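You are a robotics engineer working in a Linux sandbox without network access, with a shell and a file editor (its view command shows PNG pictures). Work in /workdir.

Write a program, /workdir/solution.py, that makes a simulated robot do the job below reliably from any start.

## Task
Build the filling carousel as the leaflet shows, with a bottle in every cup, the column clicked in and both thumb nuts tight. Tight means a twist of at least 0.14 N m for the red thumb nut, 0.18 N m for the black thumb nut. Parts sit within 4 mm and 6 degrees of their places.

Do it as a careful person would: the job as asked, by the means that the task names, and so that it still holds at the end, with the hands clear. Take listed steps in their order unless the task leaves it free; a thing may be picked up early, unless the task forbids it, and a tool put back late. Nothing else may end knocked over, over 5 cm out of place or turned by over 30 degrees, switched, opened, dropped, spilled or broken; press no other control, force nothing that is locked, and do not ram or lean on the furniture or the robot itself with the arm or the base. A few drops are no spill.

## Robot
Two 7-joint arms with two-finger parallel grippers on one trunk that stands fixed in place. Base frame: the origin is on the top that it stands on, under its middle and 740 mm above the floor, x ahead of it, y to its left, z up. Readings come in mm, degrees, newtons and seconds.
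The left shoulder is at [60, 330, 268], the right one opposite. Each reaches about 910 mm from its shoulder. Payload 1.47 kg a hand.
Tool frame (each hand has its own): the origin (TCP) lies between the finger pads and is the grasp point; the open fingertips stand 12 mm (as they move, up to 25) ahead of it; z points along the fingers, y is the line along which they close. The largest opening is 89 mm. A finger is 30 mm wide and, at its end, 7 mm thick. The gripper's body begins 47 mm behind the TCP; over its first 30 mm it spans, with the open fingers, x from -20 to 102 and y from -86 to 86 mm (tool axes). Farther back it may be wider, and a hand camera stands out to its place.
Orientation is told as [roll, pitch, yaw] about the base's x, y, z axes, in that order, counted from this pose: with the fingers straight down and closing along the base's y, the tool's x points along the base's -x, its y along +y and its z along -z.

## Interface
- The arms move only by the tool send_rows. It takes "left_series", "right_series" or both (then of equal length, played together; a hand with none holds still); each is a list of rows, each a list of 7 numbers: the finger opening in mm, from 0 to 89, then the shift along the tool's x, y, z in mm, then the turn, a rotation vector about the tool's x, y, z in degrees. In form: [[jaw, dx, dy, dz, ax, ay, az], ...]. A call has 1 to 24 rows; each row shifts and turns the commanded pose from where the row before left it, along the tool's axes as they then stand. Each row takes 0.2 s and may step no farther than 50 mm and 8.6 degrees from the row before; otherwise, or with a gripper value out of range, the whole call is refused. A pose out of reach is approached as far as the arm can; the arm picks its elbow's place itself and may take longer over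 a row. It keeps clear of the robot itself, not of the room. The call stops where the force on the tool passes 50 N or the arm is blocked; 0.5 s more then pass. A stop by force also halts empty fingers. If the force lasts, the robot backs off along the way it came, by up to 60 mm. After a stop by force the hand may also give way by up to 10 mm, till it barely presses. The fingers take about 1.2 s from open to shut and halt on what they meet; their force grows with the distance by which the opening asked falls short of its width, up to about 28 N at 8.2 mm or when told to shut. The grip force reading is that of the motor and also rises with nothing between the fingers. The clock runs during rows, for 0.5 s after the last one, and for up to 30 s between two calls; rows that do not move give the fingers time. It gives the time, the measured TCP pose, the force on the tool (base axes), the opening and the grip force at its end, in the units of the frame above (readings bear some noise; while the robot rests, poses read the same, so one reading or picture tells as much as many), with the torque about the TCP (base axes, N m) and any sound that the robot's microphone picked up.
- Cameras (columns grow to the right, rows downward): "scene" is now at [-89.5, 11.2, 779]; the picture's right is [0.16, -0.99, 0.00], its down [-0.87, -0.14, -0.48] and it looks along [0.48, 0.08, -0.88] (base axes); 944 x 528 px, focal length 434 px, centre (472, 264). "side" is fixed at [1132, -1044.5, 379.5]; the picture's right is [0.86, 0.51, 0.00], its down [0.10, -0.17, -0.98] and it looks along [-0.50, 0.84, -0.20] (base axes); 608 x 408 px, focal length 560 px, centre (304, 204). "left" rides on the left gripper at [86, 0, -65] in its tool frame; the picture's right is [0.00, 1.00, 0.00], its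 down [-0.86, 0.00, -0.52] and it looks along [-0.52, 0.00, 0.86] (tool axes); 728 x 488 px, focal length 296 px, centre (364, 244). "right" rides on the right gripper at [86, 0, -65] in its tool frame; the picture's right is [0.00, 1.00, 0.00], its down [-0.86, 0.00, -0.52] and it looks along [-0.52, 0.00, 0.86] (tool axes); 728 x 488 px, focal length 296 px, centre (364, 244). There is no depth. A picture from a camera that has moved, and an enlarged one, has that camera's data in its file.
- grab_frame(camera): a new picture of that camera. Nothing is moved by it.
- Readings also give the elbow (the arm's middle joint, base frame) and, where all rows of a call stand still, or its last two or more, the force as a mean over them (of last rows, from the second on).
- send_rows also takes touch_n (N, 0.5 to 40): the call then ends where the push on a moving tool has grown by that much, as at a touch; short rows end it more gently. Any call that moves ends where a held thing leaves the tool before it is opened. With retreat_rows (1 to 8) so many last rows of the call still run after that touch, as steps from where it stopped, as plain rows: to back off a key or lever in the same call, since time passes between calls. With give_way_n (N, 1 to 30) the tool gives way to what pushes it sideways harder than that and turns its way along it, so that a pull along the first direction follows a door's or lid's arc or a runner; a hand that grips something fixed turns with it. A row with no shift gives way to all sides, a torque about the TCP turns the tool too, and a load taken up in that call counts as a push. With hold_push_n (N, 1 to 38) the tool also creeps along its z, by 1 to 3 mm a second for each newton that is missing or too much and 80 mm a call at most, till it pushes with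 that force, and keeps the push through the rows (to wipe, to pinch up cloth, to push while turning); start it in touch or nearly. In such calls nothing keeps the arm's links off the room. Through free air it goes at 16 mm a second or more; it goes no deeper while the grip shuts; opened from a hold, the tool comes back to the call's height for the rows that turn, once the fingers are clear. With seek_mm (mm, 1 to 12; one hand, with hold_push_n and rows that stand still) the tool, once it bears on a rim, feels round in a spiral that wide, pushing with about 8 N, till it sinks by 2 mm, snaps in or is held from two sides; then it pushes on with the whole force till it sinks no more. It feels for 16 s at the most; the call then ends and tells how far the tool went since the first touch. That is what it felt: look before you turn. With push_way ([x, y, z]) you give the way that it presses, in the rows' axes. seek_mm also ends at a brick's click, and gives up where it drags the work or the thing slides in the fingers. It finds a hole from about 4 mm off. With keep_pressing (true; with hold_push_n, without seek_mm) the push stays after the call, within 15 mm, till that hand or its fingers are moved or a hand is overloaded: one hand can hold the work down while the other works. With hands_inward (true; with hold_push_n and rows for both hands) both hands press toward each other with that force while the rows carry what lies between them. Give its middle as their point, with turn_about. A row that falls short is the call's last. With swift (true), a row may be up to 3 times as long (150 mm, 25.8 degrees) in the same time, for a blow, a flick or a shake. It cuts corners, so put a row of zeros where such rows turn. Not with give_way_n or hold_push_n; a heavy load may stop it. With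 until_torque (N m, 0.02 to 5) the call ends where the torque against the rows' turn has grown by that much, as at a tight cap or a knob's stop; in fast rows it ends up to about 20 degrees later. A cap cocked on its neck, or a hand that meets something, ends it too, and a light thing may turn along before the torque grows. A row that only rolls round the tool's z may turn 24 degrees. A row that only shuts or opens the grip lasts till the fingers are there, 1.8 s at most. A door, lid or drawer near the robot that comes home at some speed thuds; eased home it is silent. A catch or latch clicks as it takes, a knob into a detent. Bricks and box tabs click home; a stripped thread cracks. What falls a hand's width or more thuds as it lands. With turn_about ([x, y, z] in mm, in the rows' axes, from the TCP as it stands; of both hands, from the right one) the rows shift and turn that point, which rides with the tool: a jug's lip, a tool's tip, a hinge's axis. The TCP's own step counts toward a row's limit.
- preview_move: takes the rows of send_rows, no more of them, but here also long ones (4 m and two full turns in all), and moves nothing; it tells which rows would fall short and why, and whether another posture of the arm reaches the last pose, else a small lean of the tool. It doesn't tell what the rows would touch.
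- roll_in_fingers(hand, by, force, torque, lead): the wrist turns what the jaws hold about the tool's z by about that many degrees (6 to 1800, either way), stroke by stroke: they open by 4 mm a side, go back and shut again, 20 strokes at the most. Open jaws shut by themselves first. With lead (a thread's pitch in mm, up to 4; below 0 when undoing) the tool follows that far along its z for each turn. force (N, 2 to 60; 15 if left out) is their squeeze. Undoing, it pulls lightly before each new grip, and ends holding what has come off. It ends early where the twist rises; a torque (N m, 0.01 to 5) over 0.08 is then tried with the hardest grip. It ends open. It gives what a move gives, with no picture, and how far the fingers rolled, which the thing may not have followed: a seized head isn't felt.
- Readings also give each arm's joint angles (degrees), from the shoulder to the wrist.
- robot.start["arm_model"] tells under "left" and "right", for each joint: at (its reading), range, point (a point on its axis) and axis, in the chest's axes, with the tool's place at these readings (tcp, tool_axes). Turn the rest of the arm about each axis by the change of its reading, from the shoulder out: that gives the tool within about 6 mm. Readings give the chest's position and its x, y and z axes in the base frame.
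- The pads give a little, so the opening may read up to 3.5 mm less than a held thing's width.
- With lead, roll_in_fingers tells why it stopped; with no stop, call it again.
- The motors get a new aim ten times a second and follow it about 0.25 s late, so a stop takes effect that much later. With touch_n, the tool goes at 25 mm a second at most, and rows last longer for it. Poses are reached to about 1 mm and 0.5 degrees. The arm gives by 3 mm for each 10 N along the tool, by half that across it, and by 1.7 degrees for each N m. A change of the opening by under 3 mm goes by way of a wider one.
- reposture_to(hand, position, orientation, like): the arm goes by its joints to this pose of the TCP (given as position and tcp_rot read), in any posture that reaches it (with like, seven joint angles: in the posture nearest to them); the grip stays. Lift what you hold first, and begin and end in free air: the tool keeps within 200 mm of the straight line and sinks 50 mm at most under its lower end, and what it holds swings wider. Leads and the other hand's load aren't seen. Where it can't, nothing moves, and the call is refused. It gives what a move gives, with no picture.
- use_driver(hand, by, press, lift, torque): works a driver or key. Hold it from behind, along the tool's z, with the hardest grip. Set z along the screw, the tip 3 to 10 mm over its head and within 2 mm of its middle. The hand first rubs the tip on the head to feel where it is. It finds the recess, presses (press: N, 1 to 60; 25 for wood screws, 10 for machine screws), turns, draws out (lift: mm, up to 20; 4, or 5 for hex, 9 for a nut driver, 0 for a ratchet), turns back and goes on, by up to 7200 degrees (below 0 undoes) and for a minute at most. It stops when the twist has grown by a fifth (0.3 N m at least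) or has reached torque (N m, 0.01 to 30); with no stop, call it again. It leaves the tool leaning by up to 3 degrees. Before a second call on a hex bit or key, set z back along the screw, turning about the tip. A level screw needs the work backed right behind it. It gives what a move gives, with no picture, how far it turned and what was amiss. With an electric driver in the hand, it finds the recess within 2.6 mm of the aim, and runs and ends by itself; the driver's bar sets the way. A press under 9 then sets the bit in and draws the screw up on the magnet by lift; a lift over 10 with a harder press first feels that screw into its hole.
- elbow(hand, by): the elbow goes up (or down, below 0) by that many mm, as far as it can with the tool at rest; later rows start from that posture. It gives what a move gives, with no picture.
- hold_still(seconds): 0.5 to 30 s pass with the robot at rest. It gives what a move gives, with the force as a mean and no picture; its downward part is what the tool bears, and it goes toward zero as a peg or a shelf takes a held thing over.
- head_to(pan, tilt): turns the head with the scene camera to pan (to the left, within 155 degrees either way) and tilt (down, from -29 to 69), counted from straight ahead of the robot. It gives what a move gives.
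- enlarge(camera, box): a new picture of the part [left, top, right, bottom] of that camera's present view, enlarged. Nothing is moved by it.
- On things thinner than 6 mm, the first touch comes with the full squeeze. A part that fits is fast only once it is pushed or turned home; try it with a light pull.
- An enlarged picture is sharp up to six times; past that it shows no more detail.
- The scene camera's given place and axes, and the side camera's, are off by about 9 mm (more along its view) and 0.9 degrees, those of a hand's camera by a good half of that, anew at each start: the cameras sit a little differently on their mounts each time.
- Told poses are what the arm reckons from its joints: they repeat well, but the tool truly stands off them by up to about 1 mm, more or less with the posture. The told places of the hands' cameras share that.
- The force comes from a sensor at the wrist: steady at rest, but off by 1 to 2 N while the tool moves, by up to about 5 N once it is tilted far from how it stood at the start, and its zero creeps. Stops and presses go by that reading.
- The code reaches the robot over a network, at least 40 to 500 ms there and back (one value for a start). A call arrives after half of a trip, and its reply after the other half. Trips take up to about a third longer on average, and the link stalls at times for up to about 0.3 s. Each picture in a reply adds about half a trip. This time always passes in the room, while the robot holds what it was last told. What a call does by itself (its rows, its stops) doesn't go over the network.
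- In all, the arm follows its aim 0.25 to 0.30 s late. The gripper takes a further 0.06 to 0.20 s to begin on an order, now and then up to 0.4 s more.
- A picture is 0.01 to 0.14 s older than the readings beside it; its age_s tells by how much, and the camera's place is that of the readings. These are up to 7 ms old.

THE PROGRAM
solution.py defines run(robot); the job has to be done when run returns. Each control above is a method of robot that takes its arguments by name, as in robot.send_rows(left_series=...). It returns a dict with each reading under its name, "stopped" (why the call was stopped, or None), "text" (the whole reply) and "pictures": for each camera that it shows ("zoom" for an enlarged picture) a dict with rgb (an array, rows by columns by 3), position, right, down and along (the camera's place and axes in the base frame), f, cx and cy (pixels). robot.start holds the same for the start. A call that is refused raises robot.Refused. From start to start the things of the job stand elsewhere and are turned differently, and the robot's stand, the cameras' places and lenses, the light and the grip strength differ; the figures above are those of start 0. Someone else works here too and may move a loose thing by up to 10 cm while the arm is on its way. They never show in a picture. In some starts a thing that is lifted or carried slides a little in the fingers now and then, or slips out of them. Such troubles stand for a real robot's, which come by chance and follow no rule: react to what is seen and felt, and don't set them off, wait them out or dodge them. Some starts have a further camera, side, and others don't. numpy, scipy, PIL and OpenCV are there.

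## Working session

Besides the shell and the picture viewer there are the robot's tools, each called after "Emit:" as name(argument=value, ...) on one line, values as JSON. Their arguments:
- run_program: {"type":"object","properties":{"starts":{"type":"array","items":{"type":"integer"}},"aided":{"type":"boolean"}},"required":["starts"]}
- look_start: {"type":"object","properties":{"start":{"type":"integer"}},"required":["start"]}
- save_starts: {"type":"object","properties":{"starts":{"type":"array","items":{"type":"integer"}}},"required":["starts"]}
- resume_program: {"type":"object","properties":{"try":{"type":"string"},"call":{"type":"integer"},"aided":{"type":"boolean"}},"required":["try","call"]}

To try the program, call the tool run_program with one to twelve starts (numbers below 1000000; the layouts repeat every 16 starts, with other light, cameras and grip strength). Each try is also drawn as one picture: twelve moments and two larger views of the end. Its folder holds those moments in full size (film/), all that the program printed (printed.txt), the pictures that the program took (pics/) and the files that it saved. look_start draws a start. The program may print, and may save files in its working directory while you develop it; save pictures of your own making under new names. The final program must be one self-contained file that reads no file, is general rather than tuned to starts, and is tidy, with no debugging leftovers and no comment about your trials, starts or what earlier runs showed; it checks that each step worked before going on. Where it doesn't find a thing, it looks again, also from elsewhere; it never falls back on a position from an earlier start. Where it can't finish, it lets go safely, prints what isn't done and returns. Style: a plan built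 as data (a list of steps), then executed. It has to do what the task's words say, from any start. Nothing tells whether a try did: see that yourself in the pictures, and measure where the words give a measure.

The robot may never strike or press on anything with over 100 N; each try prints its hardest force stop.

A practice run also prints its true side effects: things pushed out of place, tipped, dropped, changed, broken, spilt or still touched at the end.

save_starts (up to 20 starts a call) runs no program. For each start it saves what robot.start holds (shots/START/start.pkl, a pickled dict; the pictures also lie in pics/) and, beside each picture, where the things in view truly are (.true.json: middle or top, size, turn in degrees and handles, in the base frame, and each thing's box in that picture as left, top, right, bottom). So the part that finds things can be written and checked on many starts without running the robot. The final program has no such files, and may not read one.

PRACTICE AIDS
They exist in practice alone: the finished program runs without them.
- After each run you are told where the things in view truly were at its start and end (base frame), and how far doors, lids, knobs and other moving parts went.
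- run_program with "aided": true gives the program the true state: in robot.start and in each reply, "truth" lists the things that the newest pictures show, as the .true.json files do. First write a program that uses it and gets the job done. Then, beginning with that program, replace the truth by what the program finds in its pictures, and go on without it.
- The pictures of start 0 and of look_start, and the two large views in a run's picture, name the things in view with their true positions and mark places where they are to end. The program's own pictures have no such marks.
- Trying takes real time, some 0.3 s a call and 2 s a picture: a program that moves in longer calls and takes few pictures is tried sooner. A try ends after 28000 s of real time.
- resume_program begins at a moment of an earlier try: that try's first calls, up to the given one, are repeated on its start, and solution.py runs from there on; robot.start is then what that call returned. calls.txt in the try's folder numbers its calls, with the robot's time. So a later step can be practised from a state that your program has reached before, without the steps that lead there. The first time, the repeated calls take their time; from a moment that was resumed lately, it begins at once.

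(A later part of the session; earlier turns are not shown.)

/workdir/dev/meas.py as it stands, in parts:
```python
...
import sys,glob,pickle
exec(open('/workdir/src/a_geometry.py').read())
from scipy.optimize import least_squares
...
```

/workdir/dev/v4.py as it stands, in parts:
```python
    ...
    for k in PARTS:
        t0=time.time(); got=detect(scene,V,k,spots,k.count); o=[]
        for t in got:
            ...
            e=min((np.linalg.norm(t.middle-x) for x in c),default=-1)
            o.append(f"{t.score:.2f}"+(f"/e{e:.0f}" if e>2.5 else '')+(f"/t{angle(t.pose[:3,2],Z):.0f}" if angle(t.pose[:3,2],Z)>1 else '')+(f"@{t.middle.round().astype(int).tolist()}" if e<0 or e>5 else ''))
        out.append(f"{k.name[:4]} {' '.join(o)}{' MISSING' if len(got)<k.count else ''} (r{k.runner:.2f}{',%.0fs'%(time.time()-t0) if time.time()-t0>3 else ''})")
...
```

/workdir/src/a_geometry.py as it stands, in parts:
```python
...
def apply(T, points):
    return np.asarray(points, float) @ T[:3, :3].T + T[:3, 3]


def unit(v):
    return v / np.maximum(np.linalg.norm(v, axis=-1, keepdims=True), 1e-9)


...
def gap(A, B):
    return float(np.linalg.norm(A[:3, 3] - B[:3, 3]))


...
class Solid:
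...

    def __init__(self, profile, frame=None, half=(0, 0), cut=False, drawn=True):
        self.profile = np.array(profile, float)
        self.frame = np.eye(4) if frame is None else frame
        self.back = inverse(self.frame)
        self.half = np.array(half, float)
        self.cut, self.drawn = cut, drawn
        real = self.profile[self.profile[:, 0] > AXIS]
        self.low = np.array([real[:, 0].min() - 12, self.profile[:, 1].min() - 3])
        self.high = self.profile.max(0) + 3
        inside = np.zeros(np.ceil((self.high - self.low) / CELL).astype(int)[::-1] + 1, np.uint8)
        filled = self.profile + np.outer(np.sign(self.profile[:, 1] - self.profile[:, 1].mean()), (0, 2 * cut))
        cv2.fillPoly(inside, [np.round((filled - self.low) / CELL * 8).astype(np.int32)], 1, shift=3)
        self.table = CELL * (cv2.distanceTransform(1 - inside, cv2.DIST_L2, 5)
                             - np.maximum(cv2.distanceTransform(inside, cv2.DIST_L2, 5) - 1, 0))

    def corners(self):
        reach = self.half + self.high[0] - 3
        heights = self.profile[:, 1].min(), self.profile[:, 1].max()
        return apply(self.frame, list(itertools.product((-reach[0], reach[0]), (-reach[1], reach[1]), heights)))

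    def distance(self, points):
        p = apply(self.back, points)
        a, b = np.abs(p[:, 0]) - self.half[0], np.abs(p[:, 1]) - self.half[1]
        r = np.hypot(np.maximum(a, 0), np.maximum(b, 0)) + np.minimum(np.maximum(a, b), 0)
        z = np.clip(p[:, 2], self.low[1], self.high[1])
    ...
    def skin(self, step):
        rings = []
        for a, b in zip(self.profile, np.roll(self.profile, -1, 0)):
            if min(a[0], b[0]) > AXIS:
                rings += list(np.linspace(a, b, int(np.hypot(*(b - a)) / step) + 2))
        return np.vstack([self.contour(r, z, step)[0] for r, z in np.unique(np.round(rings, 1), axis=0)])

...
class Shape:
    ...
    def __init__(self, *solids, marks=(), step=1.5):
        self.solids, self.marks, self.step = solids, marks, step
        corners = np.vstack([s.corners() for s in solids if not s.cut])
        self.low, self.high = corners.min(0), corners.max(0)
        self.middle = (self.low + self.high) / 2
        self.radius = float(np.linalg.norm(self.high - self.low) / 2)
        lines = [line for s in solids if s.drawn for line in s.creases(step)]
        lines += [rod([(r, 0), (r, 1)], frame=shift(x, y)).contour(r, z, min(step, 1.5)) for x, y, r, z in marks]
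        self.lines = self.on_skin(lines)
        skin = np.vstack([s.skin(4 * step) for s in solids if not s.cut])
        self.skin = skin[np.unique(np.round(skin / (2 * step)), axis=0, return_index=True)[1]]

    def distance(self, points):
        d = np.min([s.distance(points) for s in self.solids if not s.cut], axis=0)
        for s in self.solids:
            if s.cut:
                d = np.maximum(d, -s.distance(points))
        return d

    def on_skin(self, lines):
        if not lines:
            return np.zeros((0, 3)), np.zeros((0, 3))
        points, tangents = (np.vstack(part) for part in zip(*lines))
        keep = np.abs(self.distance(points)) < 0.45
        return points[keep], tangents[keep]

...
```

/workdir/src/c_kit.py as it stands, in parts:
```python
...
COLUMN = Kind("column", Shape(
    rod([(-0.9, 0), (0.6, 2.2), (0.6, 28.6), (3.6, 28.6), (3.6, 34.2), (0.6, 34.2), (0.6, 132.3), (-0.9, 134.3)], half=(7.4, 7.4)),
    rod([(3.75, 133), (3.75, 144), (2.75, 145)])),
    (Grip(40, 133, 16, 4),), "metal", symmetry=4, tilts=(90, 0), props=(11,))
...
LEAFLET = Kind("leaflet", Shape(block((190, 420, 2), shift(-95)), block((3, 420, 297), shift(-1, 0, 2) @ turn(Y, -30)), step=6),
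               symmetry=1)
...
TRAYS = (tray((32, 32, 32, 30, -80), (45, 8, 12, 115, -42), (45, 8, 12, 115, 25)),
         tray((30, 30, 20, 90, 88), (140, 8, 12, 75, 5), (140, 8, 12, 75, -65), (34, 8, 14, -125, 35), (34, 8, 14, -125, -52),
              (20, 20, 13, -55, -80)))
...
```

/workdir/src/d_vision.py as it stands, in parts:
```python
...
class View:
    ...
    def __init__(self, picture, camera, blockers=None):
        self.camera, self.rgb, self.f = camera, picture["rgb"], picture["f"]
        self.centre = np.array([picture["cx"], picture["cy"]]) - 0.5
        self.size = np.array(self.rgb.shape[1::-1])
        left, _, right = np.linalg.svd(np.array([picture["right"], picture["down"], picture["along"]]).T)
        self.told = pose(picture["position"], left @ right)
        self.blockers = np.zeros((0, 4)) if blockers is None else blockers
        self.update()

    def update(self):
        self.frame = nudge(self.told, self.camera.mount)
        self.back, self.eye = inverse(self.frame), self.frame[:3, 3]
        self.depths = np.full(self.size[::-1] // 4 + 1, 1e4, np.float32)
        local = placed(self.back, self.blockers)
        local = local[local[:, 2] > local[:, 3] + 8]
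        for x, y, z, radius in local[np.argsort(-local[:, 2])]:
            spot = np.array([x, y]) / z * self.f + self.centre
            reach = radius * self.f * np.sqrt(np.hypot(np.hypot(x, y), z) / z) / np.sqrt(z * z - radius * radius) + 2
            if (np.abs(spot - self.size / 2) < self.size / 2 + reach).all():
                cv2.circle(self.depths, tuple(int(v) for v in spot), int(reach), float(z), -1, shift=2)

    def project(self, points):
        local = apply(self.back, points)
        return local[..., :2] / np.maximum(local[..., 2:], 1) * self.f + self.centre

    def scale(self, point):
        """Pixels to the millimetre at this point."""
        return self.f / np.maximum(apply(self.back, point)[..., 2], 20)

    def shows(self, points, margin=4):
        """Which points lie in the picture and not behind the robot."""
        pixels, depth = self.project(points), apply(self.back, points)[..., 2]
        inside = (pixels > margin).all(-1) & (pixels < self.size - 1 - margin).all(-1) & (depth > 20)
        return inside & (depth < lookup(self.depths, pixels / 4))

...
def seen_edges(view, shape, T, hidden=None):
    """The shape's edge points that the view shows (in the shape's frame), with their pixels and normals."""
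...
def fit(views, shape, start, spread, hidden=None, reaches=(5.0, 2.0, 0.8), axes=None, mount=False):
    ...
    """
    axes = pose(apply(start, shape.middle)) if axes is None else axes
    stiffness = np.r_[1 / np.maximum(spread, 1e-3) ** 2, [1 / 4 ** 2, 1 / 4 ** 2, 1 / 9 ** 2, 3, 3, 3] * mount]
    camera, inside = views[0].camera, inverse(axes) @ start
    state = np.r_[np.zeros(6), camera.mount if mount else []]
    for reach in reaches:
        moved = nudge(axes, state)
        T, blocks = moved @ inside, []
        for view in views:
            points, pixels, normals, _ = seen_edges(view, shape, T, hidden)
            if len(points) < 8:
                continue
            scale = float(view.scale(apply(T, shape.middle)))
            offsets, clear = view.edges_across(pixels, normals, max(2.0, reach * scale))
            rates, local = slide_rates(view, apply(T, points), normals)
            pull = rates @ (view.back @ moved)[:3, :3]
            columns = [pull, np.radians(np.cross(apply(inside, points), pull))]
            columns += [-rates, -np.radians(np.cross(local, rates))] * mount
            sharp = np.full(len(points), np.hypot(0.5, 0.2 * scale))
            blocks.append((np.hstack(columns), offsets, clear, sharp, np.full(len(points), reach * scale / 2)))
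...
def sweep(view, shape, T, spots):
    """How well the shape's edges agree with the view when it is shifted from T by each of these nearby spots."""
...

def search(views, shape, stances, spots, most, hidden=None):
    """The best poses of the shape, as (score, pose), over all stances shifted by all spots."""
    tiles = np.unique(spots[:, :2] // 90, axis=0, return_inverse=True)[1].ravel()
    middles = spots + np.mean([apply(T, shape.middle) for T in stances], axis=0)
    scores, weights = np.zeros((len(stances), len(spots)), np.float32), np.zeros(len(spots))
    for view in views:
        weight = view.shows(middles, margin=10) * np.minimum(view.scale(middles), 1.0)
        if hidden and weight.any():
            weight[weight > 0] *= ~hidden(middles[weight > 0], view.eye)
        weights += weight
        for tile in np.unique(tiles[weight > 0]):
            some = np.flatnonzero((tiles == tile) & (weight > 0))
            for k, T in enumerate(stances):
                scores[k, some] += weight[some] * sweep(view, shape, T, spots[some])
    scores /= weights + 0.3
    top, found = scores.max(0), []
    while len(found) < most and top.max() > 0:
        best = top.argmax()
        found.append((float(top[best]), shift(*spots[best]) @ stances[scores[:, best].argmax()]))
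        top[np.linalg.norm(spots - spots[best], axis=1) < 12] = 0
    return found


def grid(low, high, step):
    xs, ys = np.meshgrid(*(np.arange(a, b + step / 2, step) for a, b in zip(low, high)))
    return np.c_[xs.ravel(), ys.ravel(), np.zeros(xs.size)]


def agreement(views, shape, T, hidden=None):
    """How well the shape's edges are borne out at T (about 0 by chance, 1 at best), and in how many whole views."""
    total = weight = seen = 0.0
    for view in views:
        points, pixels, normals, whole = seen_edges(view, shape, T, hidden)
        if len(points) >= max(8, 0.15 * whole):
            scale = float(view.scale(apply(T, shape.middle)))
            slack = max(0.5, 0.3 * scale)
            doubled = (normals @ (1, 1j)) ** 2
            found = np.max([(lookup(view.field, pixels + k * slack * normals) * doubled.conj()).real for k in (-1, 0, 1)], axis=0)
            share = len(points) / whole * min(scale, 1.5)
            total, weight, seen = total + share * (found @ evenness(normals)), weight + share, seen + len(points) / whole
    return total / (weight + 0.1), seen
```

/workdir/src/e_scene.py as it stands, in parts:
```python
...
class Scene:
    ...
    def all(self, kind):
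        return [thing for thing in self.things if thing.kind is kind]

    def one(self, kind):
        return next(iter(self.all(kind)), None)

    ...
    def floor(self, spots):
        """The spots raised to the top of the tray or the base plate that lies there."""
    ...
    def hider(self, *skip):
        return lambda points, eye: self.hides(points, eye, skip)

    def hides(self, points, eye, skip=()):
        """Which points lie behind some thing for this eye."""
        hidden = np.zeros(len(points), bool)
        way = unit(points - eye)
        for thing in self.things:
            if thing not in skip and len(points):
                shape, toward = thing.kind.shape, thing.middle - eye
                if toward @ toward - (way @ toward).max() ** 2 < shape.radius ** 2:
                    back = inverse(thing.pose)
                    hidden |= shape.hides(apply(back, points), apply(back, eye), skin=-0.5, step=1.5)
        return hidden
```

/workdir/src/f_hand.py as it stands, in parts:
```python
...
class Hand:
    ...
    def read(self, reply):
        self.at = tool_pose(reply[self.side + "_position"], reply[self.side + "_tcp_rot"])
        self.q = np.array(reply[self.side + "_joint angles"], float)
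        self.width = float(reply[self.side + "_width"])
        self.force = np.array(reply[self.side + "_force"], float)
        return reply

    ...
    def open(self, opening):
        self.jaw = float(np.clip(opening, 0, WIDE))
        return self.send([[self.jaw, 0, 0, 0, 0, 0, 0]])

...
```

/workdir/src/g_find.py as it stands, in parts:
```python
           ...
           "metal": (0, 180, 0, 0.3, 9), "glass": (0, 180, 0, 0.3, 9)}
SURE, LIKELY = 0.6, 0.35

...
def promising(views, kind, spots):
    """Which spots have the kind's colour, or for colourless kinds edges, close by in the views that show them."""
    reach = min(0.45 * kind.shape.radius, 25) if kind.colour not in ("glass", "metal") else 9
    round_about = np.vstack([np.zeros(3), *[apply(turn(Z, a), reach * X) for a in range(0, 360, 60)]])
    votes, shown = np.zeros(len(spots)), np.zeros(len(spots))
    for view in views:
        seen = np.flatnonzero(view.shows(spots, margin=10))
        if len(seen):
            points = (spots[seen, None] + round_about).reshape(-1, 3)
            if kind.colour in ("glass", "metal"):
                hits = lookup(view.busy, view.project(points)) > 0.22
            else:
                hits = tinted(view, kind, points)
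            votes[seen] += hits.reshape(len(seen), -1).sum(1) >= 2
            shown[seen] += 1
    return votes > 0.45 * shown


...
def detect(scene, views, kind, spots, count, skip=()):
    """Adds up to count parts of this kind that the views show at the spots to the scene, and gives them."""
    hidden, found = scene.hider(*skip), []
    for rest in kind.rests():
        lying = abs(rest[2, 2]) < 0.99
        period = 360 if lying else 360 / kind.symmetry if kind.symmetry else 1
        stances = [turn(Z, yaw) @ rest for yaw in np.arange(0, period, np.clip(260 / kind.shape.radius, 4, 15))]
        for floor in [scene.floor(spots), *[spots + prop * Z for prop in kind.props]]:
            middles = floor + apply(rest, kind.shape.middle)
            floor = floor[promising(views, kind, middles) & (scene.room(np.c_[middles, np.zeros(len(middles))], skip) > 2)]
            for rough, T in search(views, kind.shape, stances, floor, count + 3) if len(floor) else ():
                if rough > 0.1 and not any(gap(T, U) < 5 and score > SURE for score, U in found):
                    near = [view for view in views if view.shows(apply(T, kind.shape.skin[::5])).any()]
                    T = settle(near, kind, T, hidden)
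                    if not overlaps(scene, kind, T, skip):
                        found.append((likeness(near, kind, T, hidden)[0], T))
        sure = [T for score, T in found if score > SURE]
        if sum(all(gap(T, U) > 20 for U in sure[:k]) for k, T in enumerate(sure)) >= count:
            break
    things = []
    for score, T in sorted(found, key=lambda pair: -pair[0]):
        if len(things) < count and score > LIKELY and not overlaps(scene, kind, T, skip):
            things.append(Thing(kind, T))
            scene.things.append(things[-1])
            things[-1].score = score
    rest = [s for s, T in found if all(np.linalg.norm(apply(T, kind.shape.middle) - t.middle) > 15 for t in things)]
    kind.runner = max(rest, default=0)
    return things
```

```bash
cd /workdir && python3 - <<'E'
p='src/a_geometry.py'; s=open(p).read()
a=s.index("    def hides(self"); 
s=s[:a]+'''    def hides(self, points, eye, skin=-0.35):
        """Which points lie behind the shape for this eye."""
        way, length = unit(eye - points), np.linalg.norm(eye - points, axis=1)
        hidden = np.zeros(len(points), bool)
        for solid in self.solids:
            if solid.cut:
                continue
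            enter, leave = solid.span(points, way)
            enter, leave = np.maximum(enter, 0.6), np.minimum(leave, length)
            rays = np.flatnonzero((leave > enter) & ~hidden)
            if len(rays):
                n = int(np.clip((leave - enter)[rays].max(), 3, 48))
                t = enter[rays, None] + (leave - enter)[rays, None] * np.linspace(0, 1, n) ** 1.3
                probes = (points[rays, None] + t[..., None] * way[rays, None]).reshape(-1, 3)
                inside = np.flatnonzero(solid.distance(probes) < skin)
                for cut in (s for s in self.solids if s.cut):
                    inside = inside[cut.distance(probes[inside]) > -skin]
                hidden[rays[inside // n]] = True
        return hidden

    def edges(self, eye):
        """The points and tangents of the edges that this eye sees."""
        away = eye - self.middle
        return self.edges_from(tuple(np.round(unit(away) * 30)), round(np.log(np.linalg.norm(away)) * 12))

    @lru_cache(maxsize=3000)
    def edges_from(self, direction, remoteness):
        eye = self.middle + unit(np.array(direction)) * np.exp(remoteness / 12)
        outlines = [line for s in self.solids if not s.cut for line in s.outlines(eye, self.step)]
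        points, tangents = (np.vstack(part) for part in zip(self.lines, self.on_skin(outlines)))
        keep = ~self.hides(points, eye)
        return points[keep], tangents[keep]
'''
s=s.replace('''    def corners(self):
        reach = self.half + self.high[0] - 3
        heights = self.profile[:, 1].min(), self.profile[:, 1].max()
        return apply(self.frame, list(itertools.product((-reach[0], reach[0]), (-reach[1], reach[1]), heights)))
''','''    def corners(self):
        return apply(self.frame, list(itertools.product(*self.box.T)))

    def span(self, points, ways):
        """How far along each ray it enters and leaves the solid's box."""
        local = ways @ self.frame[:3, :3]
        ends = (self.box[:, None] - apply(self.back, points)) / np.where(np.abs(local) < 1e-9, 1e-9, local)
        return ends.min(0).max(1), ends.max(0).min(1)
''')
s=s.replace("        self.cut, self.drawn = cut, drawn\n","        self.cut = cut\n        reach = self.half + self.profile[:, 0].max()\n        self.box = np.array([[*-reach, self.profile[:, 1].min()], [*reach, self.profile[:, 1].max()]])\n")
s=s.replace("cut=False, drawn=True","cut=False").replace("for s in solids if s.drawn for line","for s in solids for line")
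open(p,'w').write(s)
p='src/e_scene.py'; s=open(p).read()
s=s.replace("skin=-0.5, step=1.5)","skin=-0.5)")
open(p,'w').write(s)
p='src/d_vision.py'; s=open(p).read()
s=s.replace('''        self.update()

    def update(self):
''','''        self.update()

    @cached_property
    def halved(self):
        view = copy.copy(self)
        view.__dict__ = {name: vars(self)[name] for name in ("camera", "told", "blockers")}
        view.rgb = cv2.resize(self.rgb[:self.size[1] // 2 * 2, :self.size[0] // 2 * 2], None, fx=0.5, fy=0.5, interpolation=cv2.INTER_AREA)
        view.f, view.centre, view.size = self.f / 2, (self.centre - 0.5) / 2, self.size // 2
        view.update()
        return view

    def at_most(self, scale, point):
        """This view, shrunk till it has no more than so many pixels to the millimetre at the point."""
        return self.halved.at_most(scale, point) if self.scale(point) > scale and self.size[1] > 100 else self

    def update(self):
        if "halved" in vars(self):
            self.halved.update()
''')
s=s.replace('''        for view in views:
            points, pixels, normals, _ = seen_edges(view, shape, T, hidden)
            if len(points) < 8:''','''        for view in views:
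            view = view.at_most(max(14 / reach, 1.5), apply(T, shape.middle))
            points, pixels, normals, _ = seen_edges(view, shape, T, hidden)
            if len(points) < 8:''')
a=s.index("def search("); b=s.index("    top, found =")
s=s[:a]+'''def choose_views(views, weights, most):
    """The weights (views by places) with all set to zero but the best few for each place, one from each standpoint."""
    weights = weights + 1e-6 * np.arange(len(views))[:, None] * (weights > 0)
    eyes = np.array([view.eye for view in views])
    weights = weights * (weights >= np.array([weights[same].max(0) for same in cdist(eyes, eyes) < 5]))
    return weights * (weights >= np.sort(weights, axis=0)[-min(most, len(views))])


def best_views(views, points, most=6):
    """The views that show these points best."""
    weights = np.array([[view.shows(points).mean() ** 2 * np.sqrt(view.scale(points.mean(0)))] for view in views])
    return [view for view, weight in zip(views, choose_views(views, weights, most)[:, 0]) if weight > 0.02]


def search(views, shape, stances, spots, most, hidden=None):
    """The best poses of the shape, as (score, pose), over all stances shifted by all spots."""
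    tiles = np.unique(spots[:, :2] // 120, axis=0, return_inverse=True)[1].ravel()
    middles = spots + np.mean([apply(T, shape.middle) for T in stances], axis=0)
    ends = middles[:, None] + min(0.6 * shape.radius, 30) * np.array([0 * X, X, -X, Y, -Y, Z])
    weights = np.array([view.shows(ends).mean(1) ** 3 * np.sqrt(np.minimum(view.scale(middles), 1.5)) for view in views])
    for view, weight in zip(views, weights if hidden else ()):
        weight[weight > 0] *= ~hidden(middles[weight > 0], view.eye)
    weights = choose_views(views, weights * (weights > 0.1), 4)
    scores = np.zeros((len(stances), len(spots)), np.float32)
    for view, weight in zip(views, weights):
        for tile in np.unique(tiles[weight > 0]):
            some = np.flatnonzero((tiles == tile) & (weight > 0))
            coarse = view.at_most(1.3, middles[some].mean(0))
            for k, T in enumerate(stances):
                scores[k, some] += weight[some] * sweep(coarse, shape, T, spots[some])
    scores /= weights.sum(0) + 0.3
'''+s[b:]
s=s.replace('''        points, pixels, normals, whole = seen_edges(view, shape, T, hidden)
        if len(points) >=''','''        view = view.at_most(3.0, apply(T, shape.middle))
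        points, pixels, normals, whole = seen_edges(view, shape, T, hidden)
        if len(points) >=''')
open(p,'w').write(s)
p='src/g_find.py'; s=open(p).read()
s=s.replace("near = [view for view in views if view.shows(apply(T, kind.shape.skin[::5])).any()]","near = best_views(views, apply(T, kind.shape.skin[::5]))")
s=s.replace("floor, count + 3) if len(floor)","floor, count + 3, scene.hider(*skip, *(t for t in scene.things if t.kind is not LEAFLET))) if len(floor)")
s=s.replace("SURE, LIKELY = 0.6, 0.35","SURE, LIKELY = 0.55, 0.4")
s=s.replace('''        for floor in [scene.floor(spots), *[spots + prop * Z for prop in kind.props]]:''','''        for floor in [*[scene.near_rails(spots) + prop * Z for prop in kind.props], scene.floor(spots)]:
            sure = [T for score, T in found if score > SURE]
            if sum(all(gap(T, U) > 20 for U in sure[:k]) for k, T in enumerate(sure)) >= count:
                break''')
s=s.replace('''        sure = [T for score, T in found if score > SURE]
        if sum(all(gap(T, U) > 20 for U in sure[:k]) for k, T in enumerate(sure)) >= count:
            break
''','')
s=s.replace("scene.near_rails(spots) + prop * Z","spots + prop * Z")
s=s.replace("if rough > 0.1 and not any(gap(T, U) < 5 and score > SURE for score, U in found):","if rough > 0.1 and not any(np.linalg.norm(apply(T - U, kind.shape.middle)) < 25 and score > SURE for score, U in found):")
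s=s.replace("return votes > 0.45 * shown",'return votes > (0.7 if kind.colour in ("glass", "metal") else 0.45) * shown')
open(p,'w').write(s)
E
sed -i '1s/^/import copy\n/' src/a_geometry.py
export OMP_NUM_THREADS=1; (timeout 560 python3 dev/v4.py 0 2 > /tmp/o1 2>&1 &  timeout 560 python3 dev/v4.py 1 10 > /tmp/o2 2>&1; wait); cat /tmp/o1 /tmp/o2
```

```text
0: trays [0.83, 0.77, 0.71] 4s | turn 0.85 (r0.31) | funn 0.77 (r0.46) | spac 0.84 (r0.09) | stra 0.84 (r0.00) | lid 0.83 (r0.00) | red  0.87@[130, -208, 9] (r0.00) | thru 0.95 (r0.00) | inde 0.88 (r0.23) | funn 0.73 (r0.30) | colu 0.64/t91 (r0.21,37s) | blac 0.86@[533, -111, 8] (r0.12) | bott 0.67 0.63 0.62/e3 0.61/e3 0.61 0.59/e3 (r0.26,4s)
2: trays [0.69, 0.81, 0.67] 3s | turn 0.89 (r0.32) | funn 0.85 (r0.34) | spac 0.93 (r0.00) | stra 0.84 (r0.00) | lid 0.84 (r0.00) | red  0.94@[326, -429, 8] (r0.00) | thru 0.94 (r0.00) | inde 0.82 (r0.15) | funn 0.70/t78 (r0.25,11s) | colu 0.62/e3/t89 (r0.00,32s) | blac 0.90@[404, -186, 12] (r0.00) | bott 0.71 0.70/e3 0.68 0.64 0.64/e4 0.62/t3 (r0.34,3s)
1: trays [0.78, 0.74, 0.68] 4s | turn 0.80 (r0.30,4s) | funn 0.78 (r0.33) | spac 0.84 (r0.10) | stra 0.79 (r0.00) | lid 0.78/t4 (r0.00) | red  0.85@[198, -334, 8] (r0.00) | thru 0.91 (r0.00) | inde 0.63 (r0.15) | funn 0.76 (r0.18) | colu 0.60/t91 (r0.31,32s) | blac 0.69@[542, -175, 8] (r0.17) | bott 0.69 0.61 0.61 0.61 0.58 0.52/e3 (r0.31,24s)
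10: trays [0.77, 0.75, 0.73] 3s | turn 0.83/e3/t9 (r0.27) | funn 0.77 (r0.38) | spac 0.76 (r0.10) | stra 0.88 (r0.00) | lid 0.87 (r0.00) | red  0.88@[205, -353, 10] (r0.00) | thru 0.92 (r0.00) | inde 0.68/e3/t6 (r0.28) | funn 0.76 (r0.22) | colu 0.64/t91 (r0.00,32s) | blac 0.66@[298, -153, 12] (r0.36) | bott 0.73 0.73 0.70 0.68 0.66 0.60 (r0.06,3s)
```

```bash
cd /workdir && python3 - <<'E'
p='dev/v4.py'; s=open(p).read()
s=s.replace("got=detect(scene,V,k,spots,k.count); o=[]","got=detect(scene,V,k,spots if k is not COLUMN else apply(scene.one(TRAYS[1]).pose,grid((-140,-20),(-110,20),3)),k.count); o=[]")
s=s.replace("""            o.append(""","""            if c: print('ERR',k.name.replace(' ','_'),*(t.middle-min(c,key=lambda x:np.linalg.norm(t.middle-x))),file=open('/tmp/err','a'))
            o.append(""")
open(p,'w').write(s)
E
rm -f /tmp/err; export OMP_NUM_THREADS=1; (timeout 560 python3 dev/v4.py 0 1 2 3 4 5 6 7 > /tmp/o1 2>&1 &  timeout 560 python3 dev/v4.py 8 9 10 11 12 13 14 15 > /tmp/o2 2>&1; wait); cat /tmp/o1 /tmp/o2 | sed 's/ (r0.[012][0-9])//g; s/trays[^|]*|//' | grep -v '^[012]:\|^10:' ; python3 - <<'E'
import numpy as np,collections
d=collections.defaultdict(list)
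for l in open('/tmp/err'): w=l.split(); d[w[1]].append(list(map(float,w[2:])))
for k,v in d.items(): v=np.array(v); print(k,np.round(np.median(v,0),1),np.round(v.std(0),1),np.round(abs(v).max(0),1))
E
```

```text
3:  turn 0.78/e3 (r0.32) | funn 0.80/t18 | spac 0.77 | stra 0.84 | lid 0.88 | red  0.87@[428, -159, 10] | thru 0.89/t6 | inde 0.82/e3 | funn  MISSING (r0.25,12s) | colu 0.60/t91 | blac 0.88@[294, -74, 9] | bott 0.70 0.66 0.64 0.64 0.60 0.59/e4 (r0.32,3s)
4:  turn 0.68 | funn 0.78/e4 (r0.35) | spac 0.58/e6@[290, 34, 30] | stra 0.80/t172 | lid 0.68 | red  0.72@[506, -435, 9] | thru 0.77 | inde 0.54 | funn 0.66/e5/t4 | colu 0.51/e3/t91 (r0.33) | blac 0.71@[248, -271, 8] (r0.34) | bott 0.62 0.57 0.56/e3 0.51 0.48 0.47 (r0.29,22s)
5:  turn 0.85 | funn 0.81 (r0.46) | spac 0.88 | stra 0.80 | lid 0.86/t3 | red  0.89@[369, -218, 11] | thru 0.91 | inde 0.76 | funn 0.76/t3 | colu 0.56/e3/t89 | blac 0.83@[151, -225, 8] | bott 0.72 0.70 0.69 0.69 0.66 0.61
6:  turn 0.86 (r0.31) | funn 0.85/t19 (r0.31) | spac 0.85 | stra 0.85 | lid 0.83/t4 | red  0.90@[214, -315, 9] | thru 0.94 | inde 0.82 | funn 0.76 | colu 0.63/t91 | blac 0.75@[337, -454, 8] | bott 0.74 0.71 0.68 0.67 0.65 0.63
7:  turn 0.88 (r0.31) | funn 0.84 (r0.41) | spac 0.86 | stra 0.78 | lid 0.76 | red  0.92@[158, -264, 8] | thru 0.94 | inde 0.82 | funn 0.80/t3 | colu 0.60/t89 | blac 0.86@[220, -230, 8] | bott 0.69 0.67 0.67 0.64 0.63 0.54 (r0.27,21s)
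8:  turn 0.84 | funn 0.86 | spac 0.93 | stra 0.89 | lid 0.89 | red  0.90@[403, -210, 12] | thru 0.92 | inde 0.77 | funn 0.79 | colu 0.67/t91 | blac 0.67@[550, -112, 8] | bott 0.75 0.74 0.70 0.70 0.69 0.66 (r0.39,3s)
9:  turn 0.87 (r0.32) | funn 0.79/t6 (r0.38) | spac 0.86/e3 | stra 0.79 | lid 0.75/t3 | red  0.88@[186, -231, 9] | thru 0.92 | inde 0.77 (r0.39) | funn 0.74/e3/t3 | colu 0.65/t91 | blac 0.87@[202, -292, 8] | bott 0.69 0.69 0.67 0.67 0.64 0.61 (r0.29,3s)
11:  turn 0.87 | funn 0.70/t13 (r0.35,3s) | spac 0.82 | stra 0.79 | lid 0.82 | red  0.93@[386, -379, 8] | thru 0.90 | inde 0.81 | funn 0.75/e4/t4 | colu 0.63/t90 | blac 0.91@[314, -427, 8] | bott 0.65/e3 0.64 0.63 0.59 0.57/e3 0.53 (r0.28,21s)
12:  turn 0.84 | funn 0.74/e4 (r0.39) | spac 0.79 | stra 0.86 | lid 0.86 | red  0.89@[397, -255, 13] | thru 0.91 | inde 0.78 (r0.44) | funn  MISSING (r0.34,12s) | colu 0.68/t91 | blac 0.88@[566, -119, 8] (r0.51) | bott 0.71 0.69 0.67 0.65 0.63/e3 0.62
13:  turn 0.88 | funn 0.79/t8 | spac 0.92 | stra 0.85 | lid 0.87 | red  0.91@[448, -171, 12] | thru 0.91 | inde 0.78 | funn 0.79 | colu 0.63/t91 | blac 0.87@[386, -162, 12] | bott 0.70 0.68 0.68/e3 0.64 0.64 0.58
14:  turn 0.85/e3 (r0.30) | funn 0.82/t7 (r0.37) | spac 0.83 | stra 0.83 | lid 0.87 | red  0.90@[233, -296, 8] | thru 0.92 | inde 0.78 | funn 0.83 | colu 0.65/e3/t91 | blac 0.85@[482, -263, 12] | bott 0.70 0.70 0.70 0.67 0.62 0.61
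15:  turn 0.85 (r0.31) | funn 0.82 (r0.38) | spac 0.81/e3 | stra 0.87 | lid 0.90 | red  0.92@[415, -442, 8] | thru 0.93 | inde 0.86 | funn 0.78 | colu 0.64/t90 | blac 0.84@[395, -260, 12] | bott 0.76 0.75 0.73 0.72 0.71 0.70 (r0.30)
turntable [ 0.3  0.3 -0.5] [1.  1.3 0.5] [2.3 3.3 1.6]
funnel_arm [-0.  -0.   0.2] [1.2 1.1 0.9] [3.  1.7 1.6]
spacer_tube [ 0.2  0.1 -0.1] [1.3 0.5 1.4] [3.8 1.5 4.8]
strainer [0.4 0.2 0.2] [0.7 0.7 0.7] [1.1 1.3 1.8]
lid [-0.1  0.3  0.1] [0.9 0.6 0.6] [2.2 1.1 1.3]
thrust_ring [ 0.2  0.3 -0.2] [0.7 1.  0.4] [1.7 2.4 0.9]
index_pin [0.2 0.4 0.4] [0.6 1.2 0.7] [1.3 2.4 1.9]
funnel [ 0.2  0.2 -0.4] [1.5 1.1 0.6] [4.  2.2 1.4]
column [ 0.1  1.4 -0.2] [1.1 1.  0.9] [2.6 2.7 1.9]
bottle [0.  0.1 0.5] [0.9 1.  0.8] [2.9 3.1 2.9]
```

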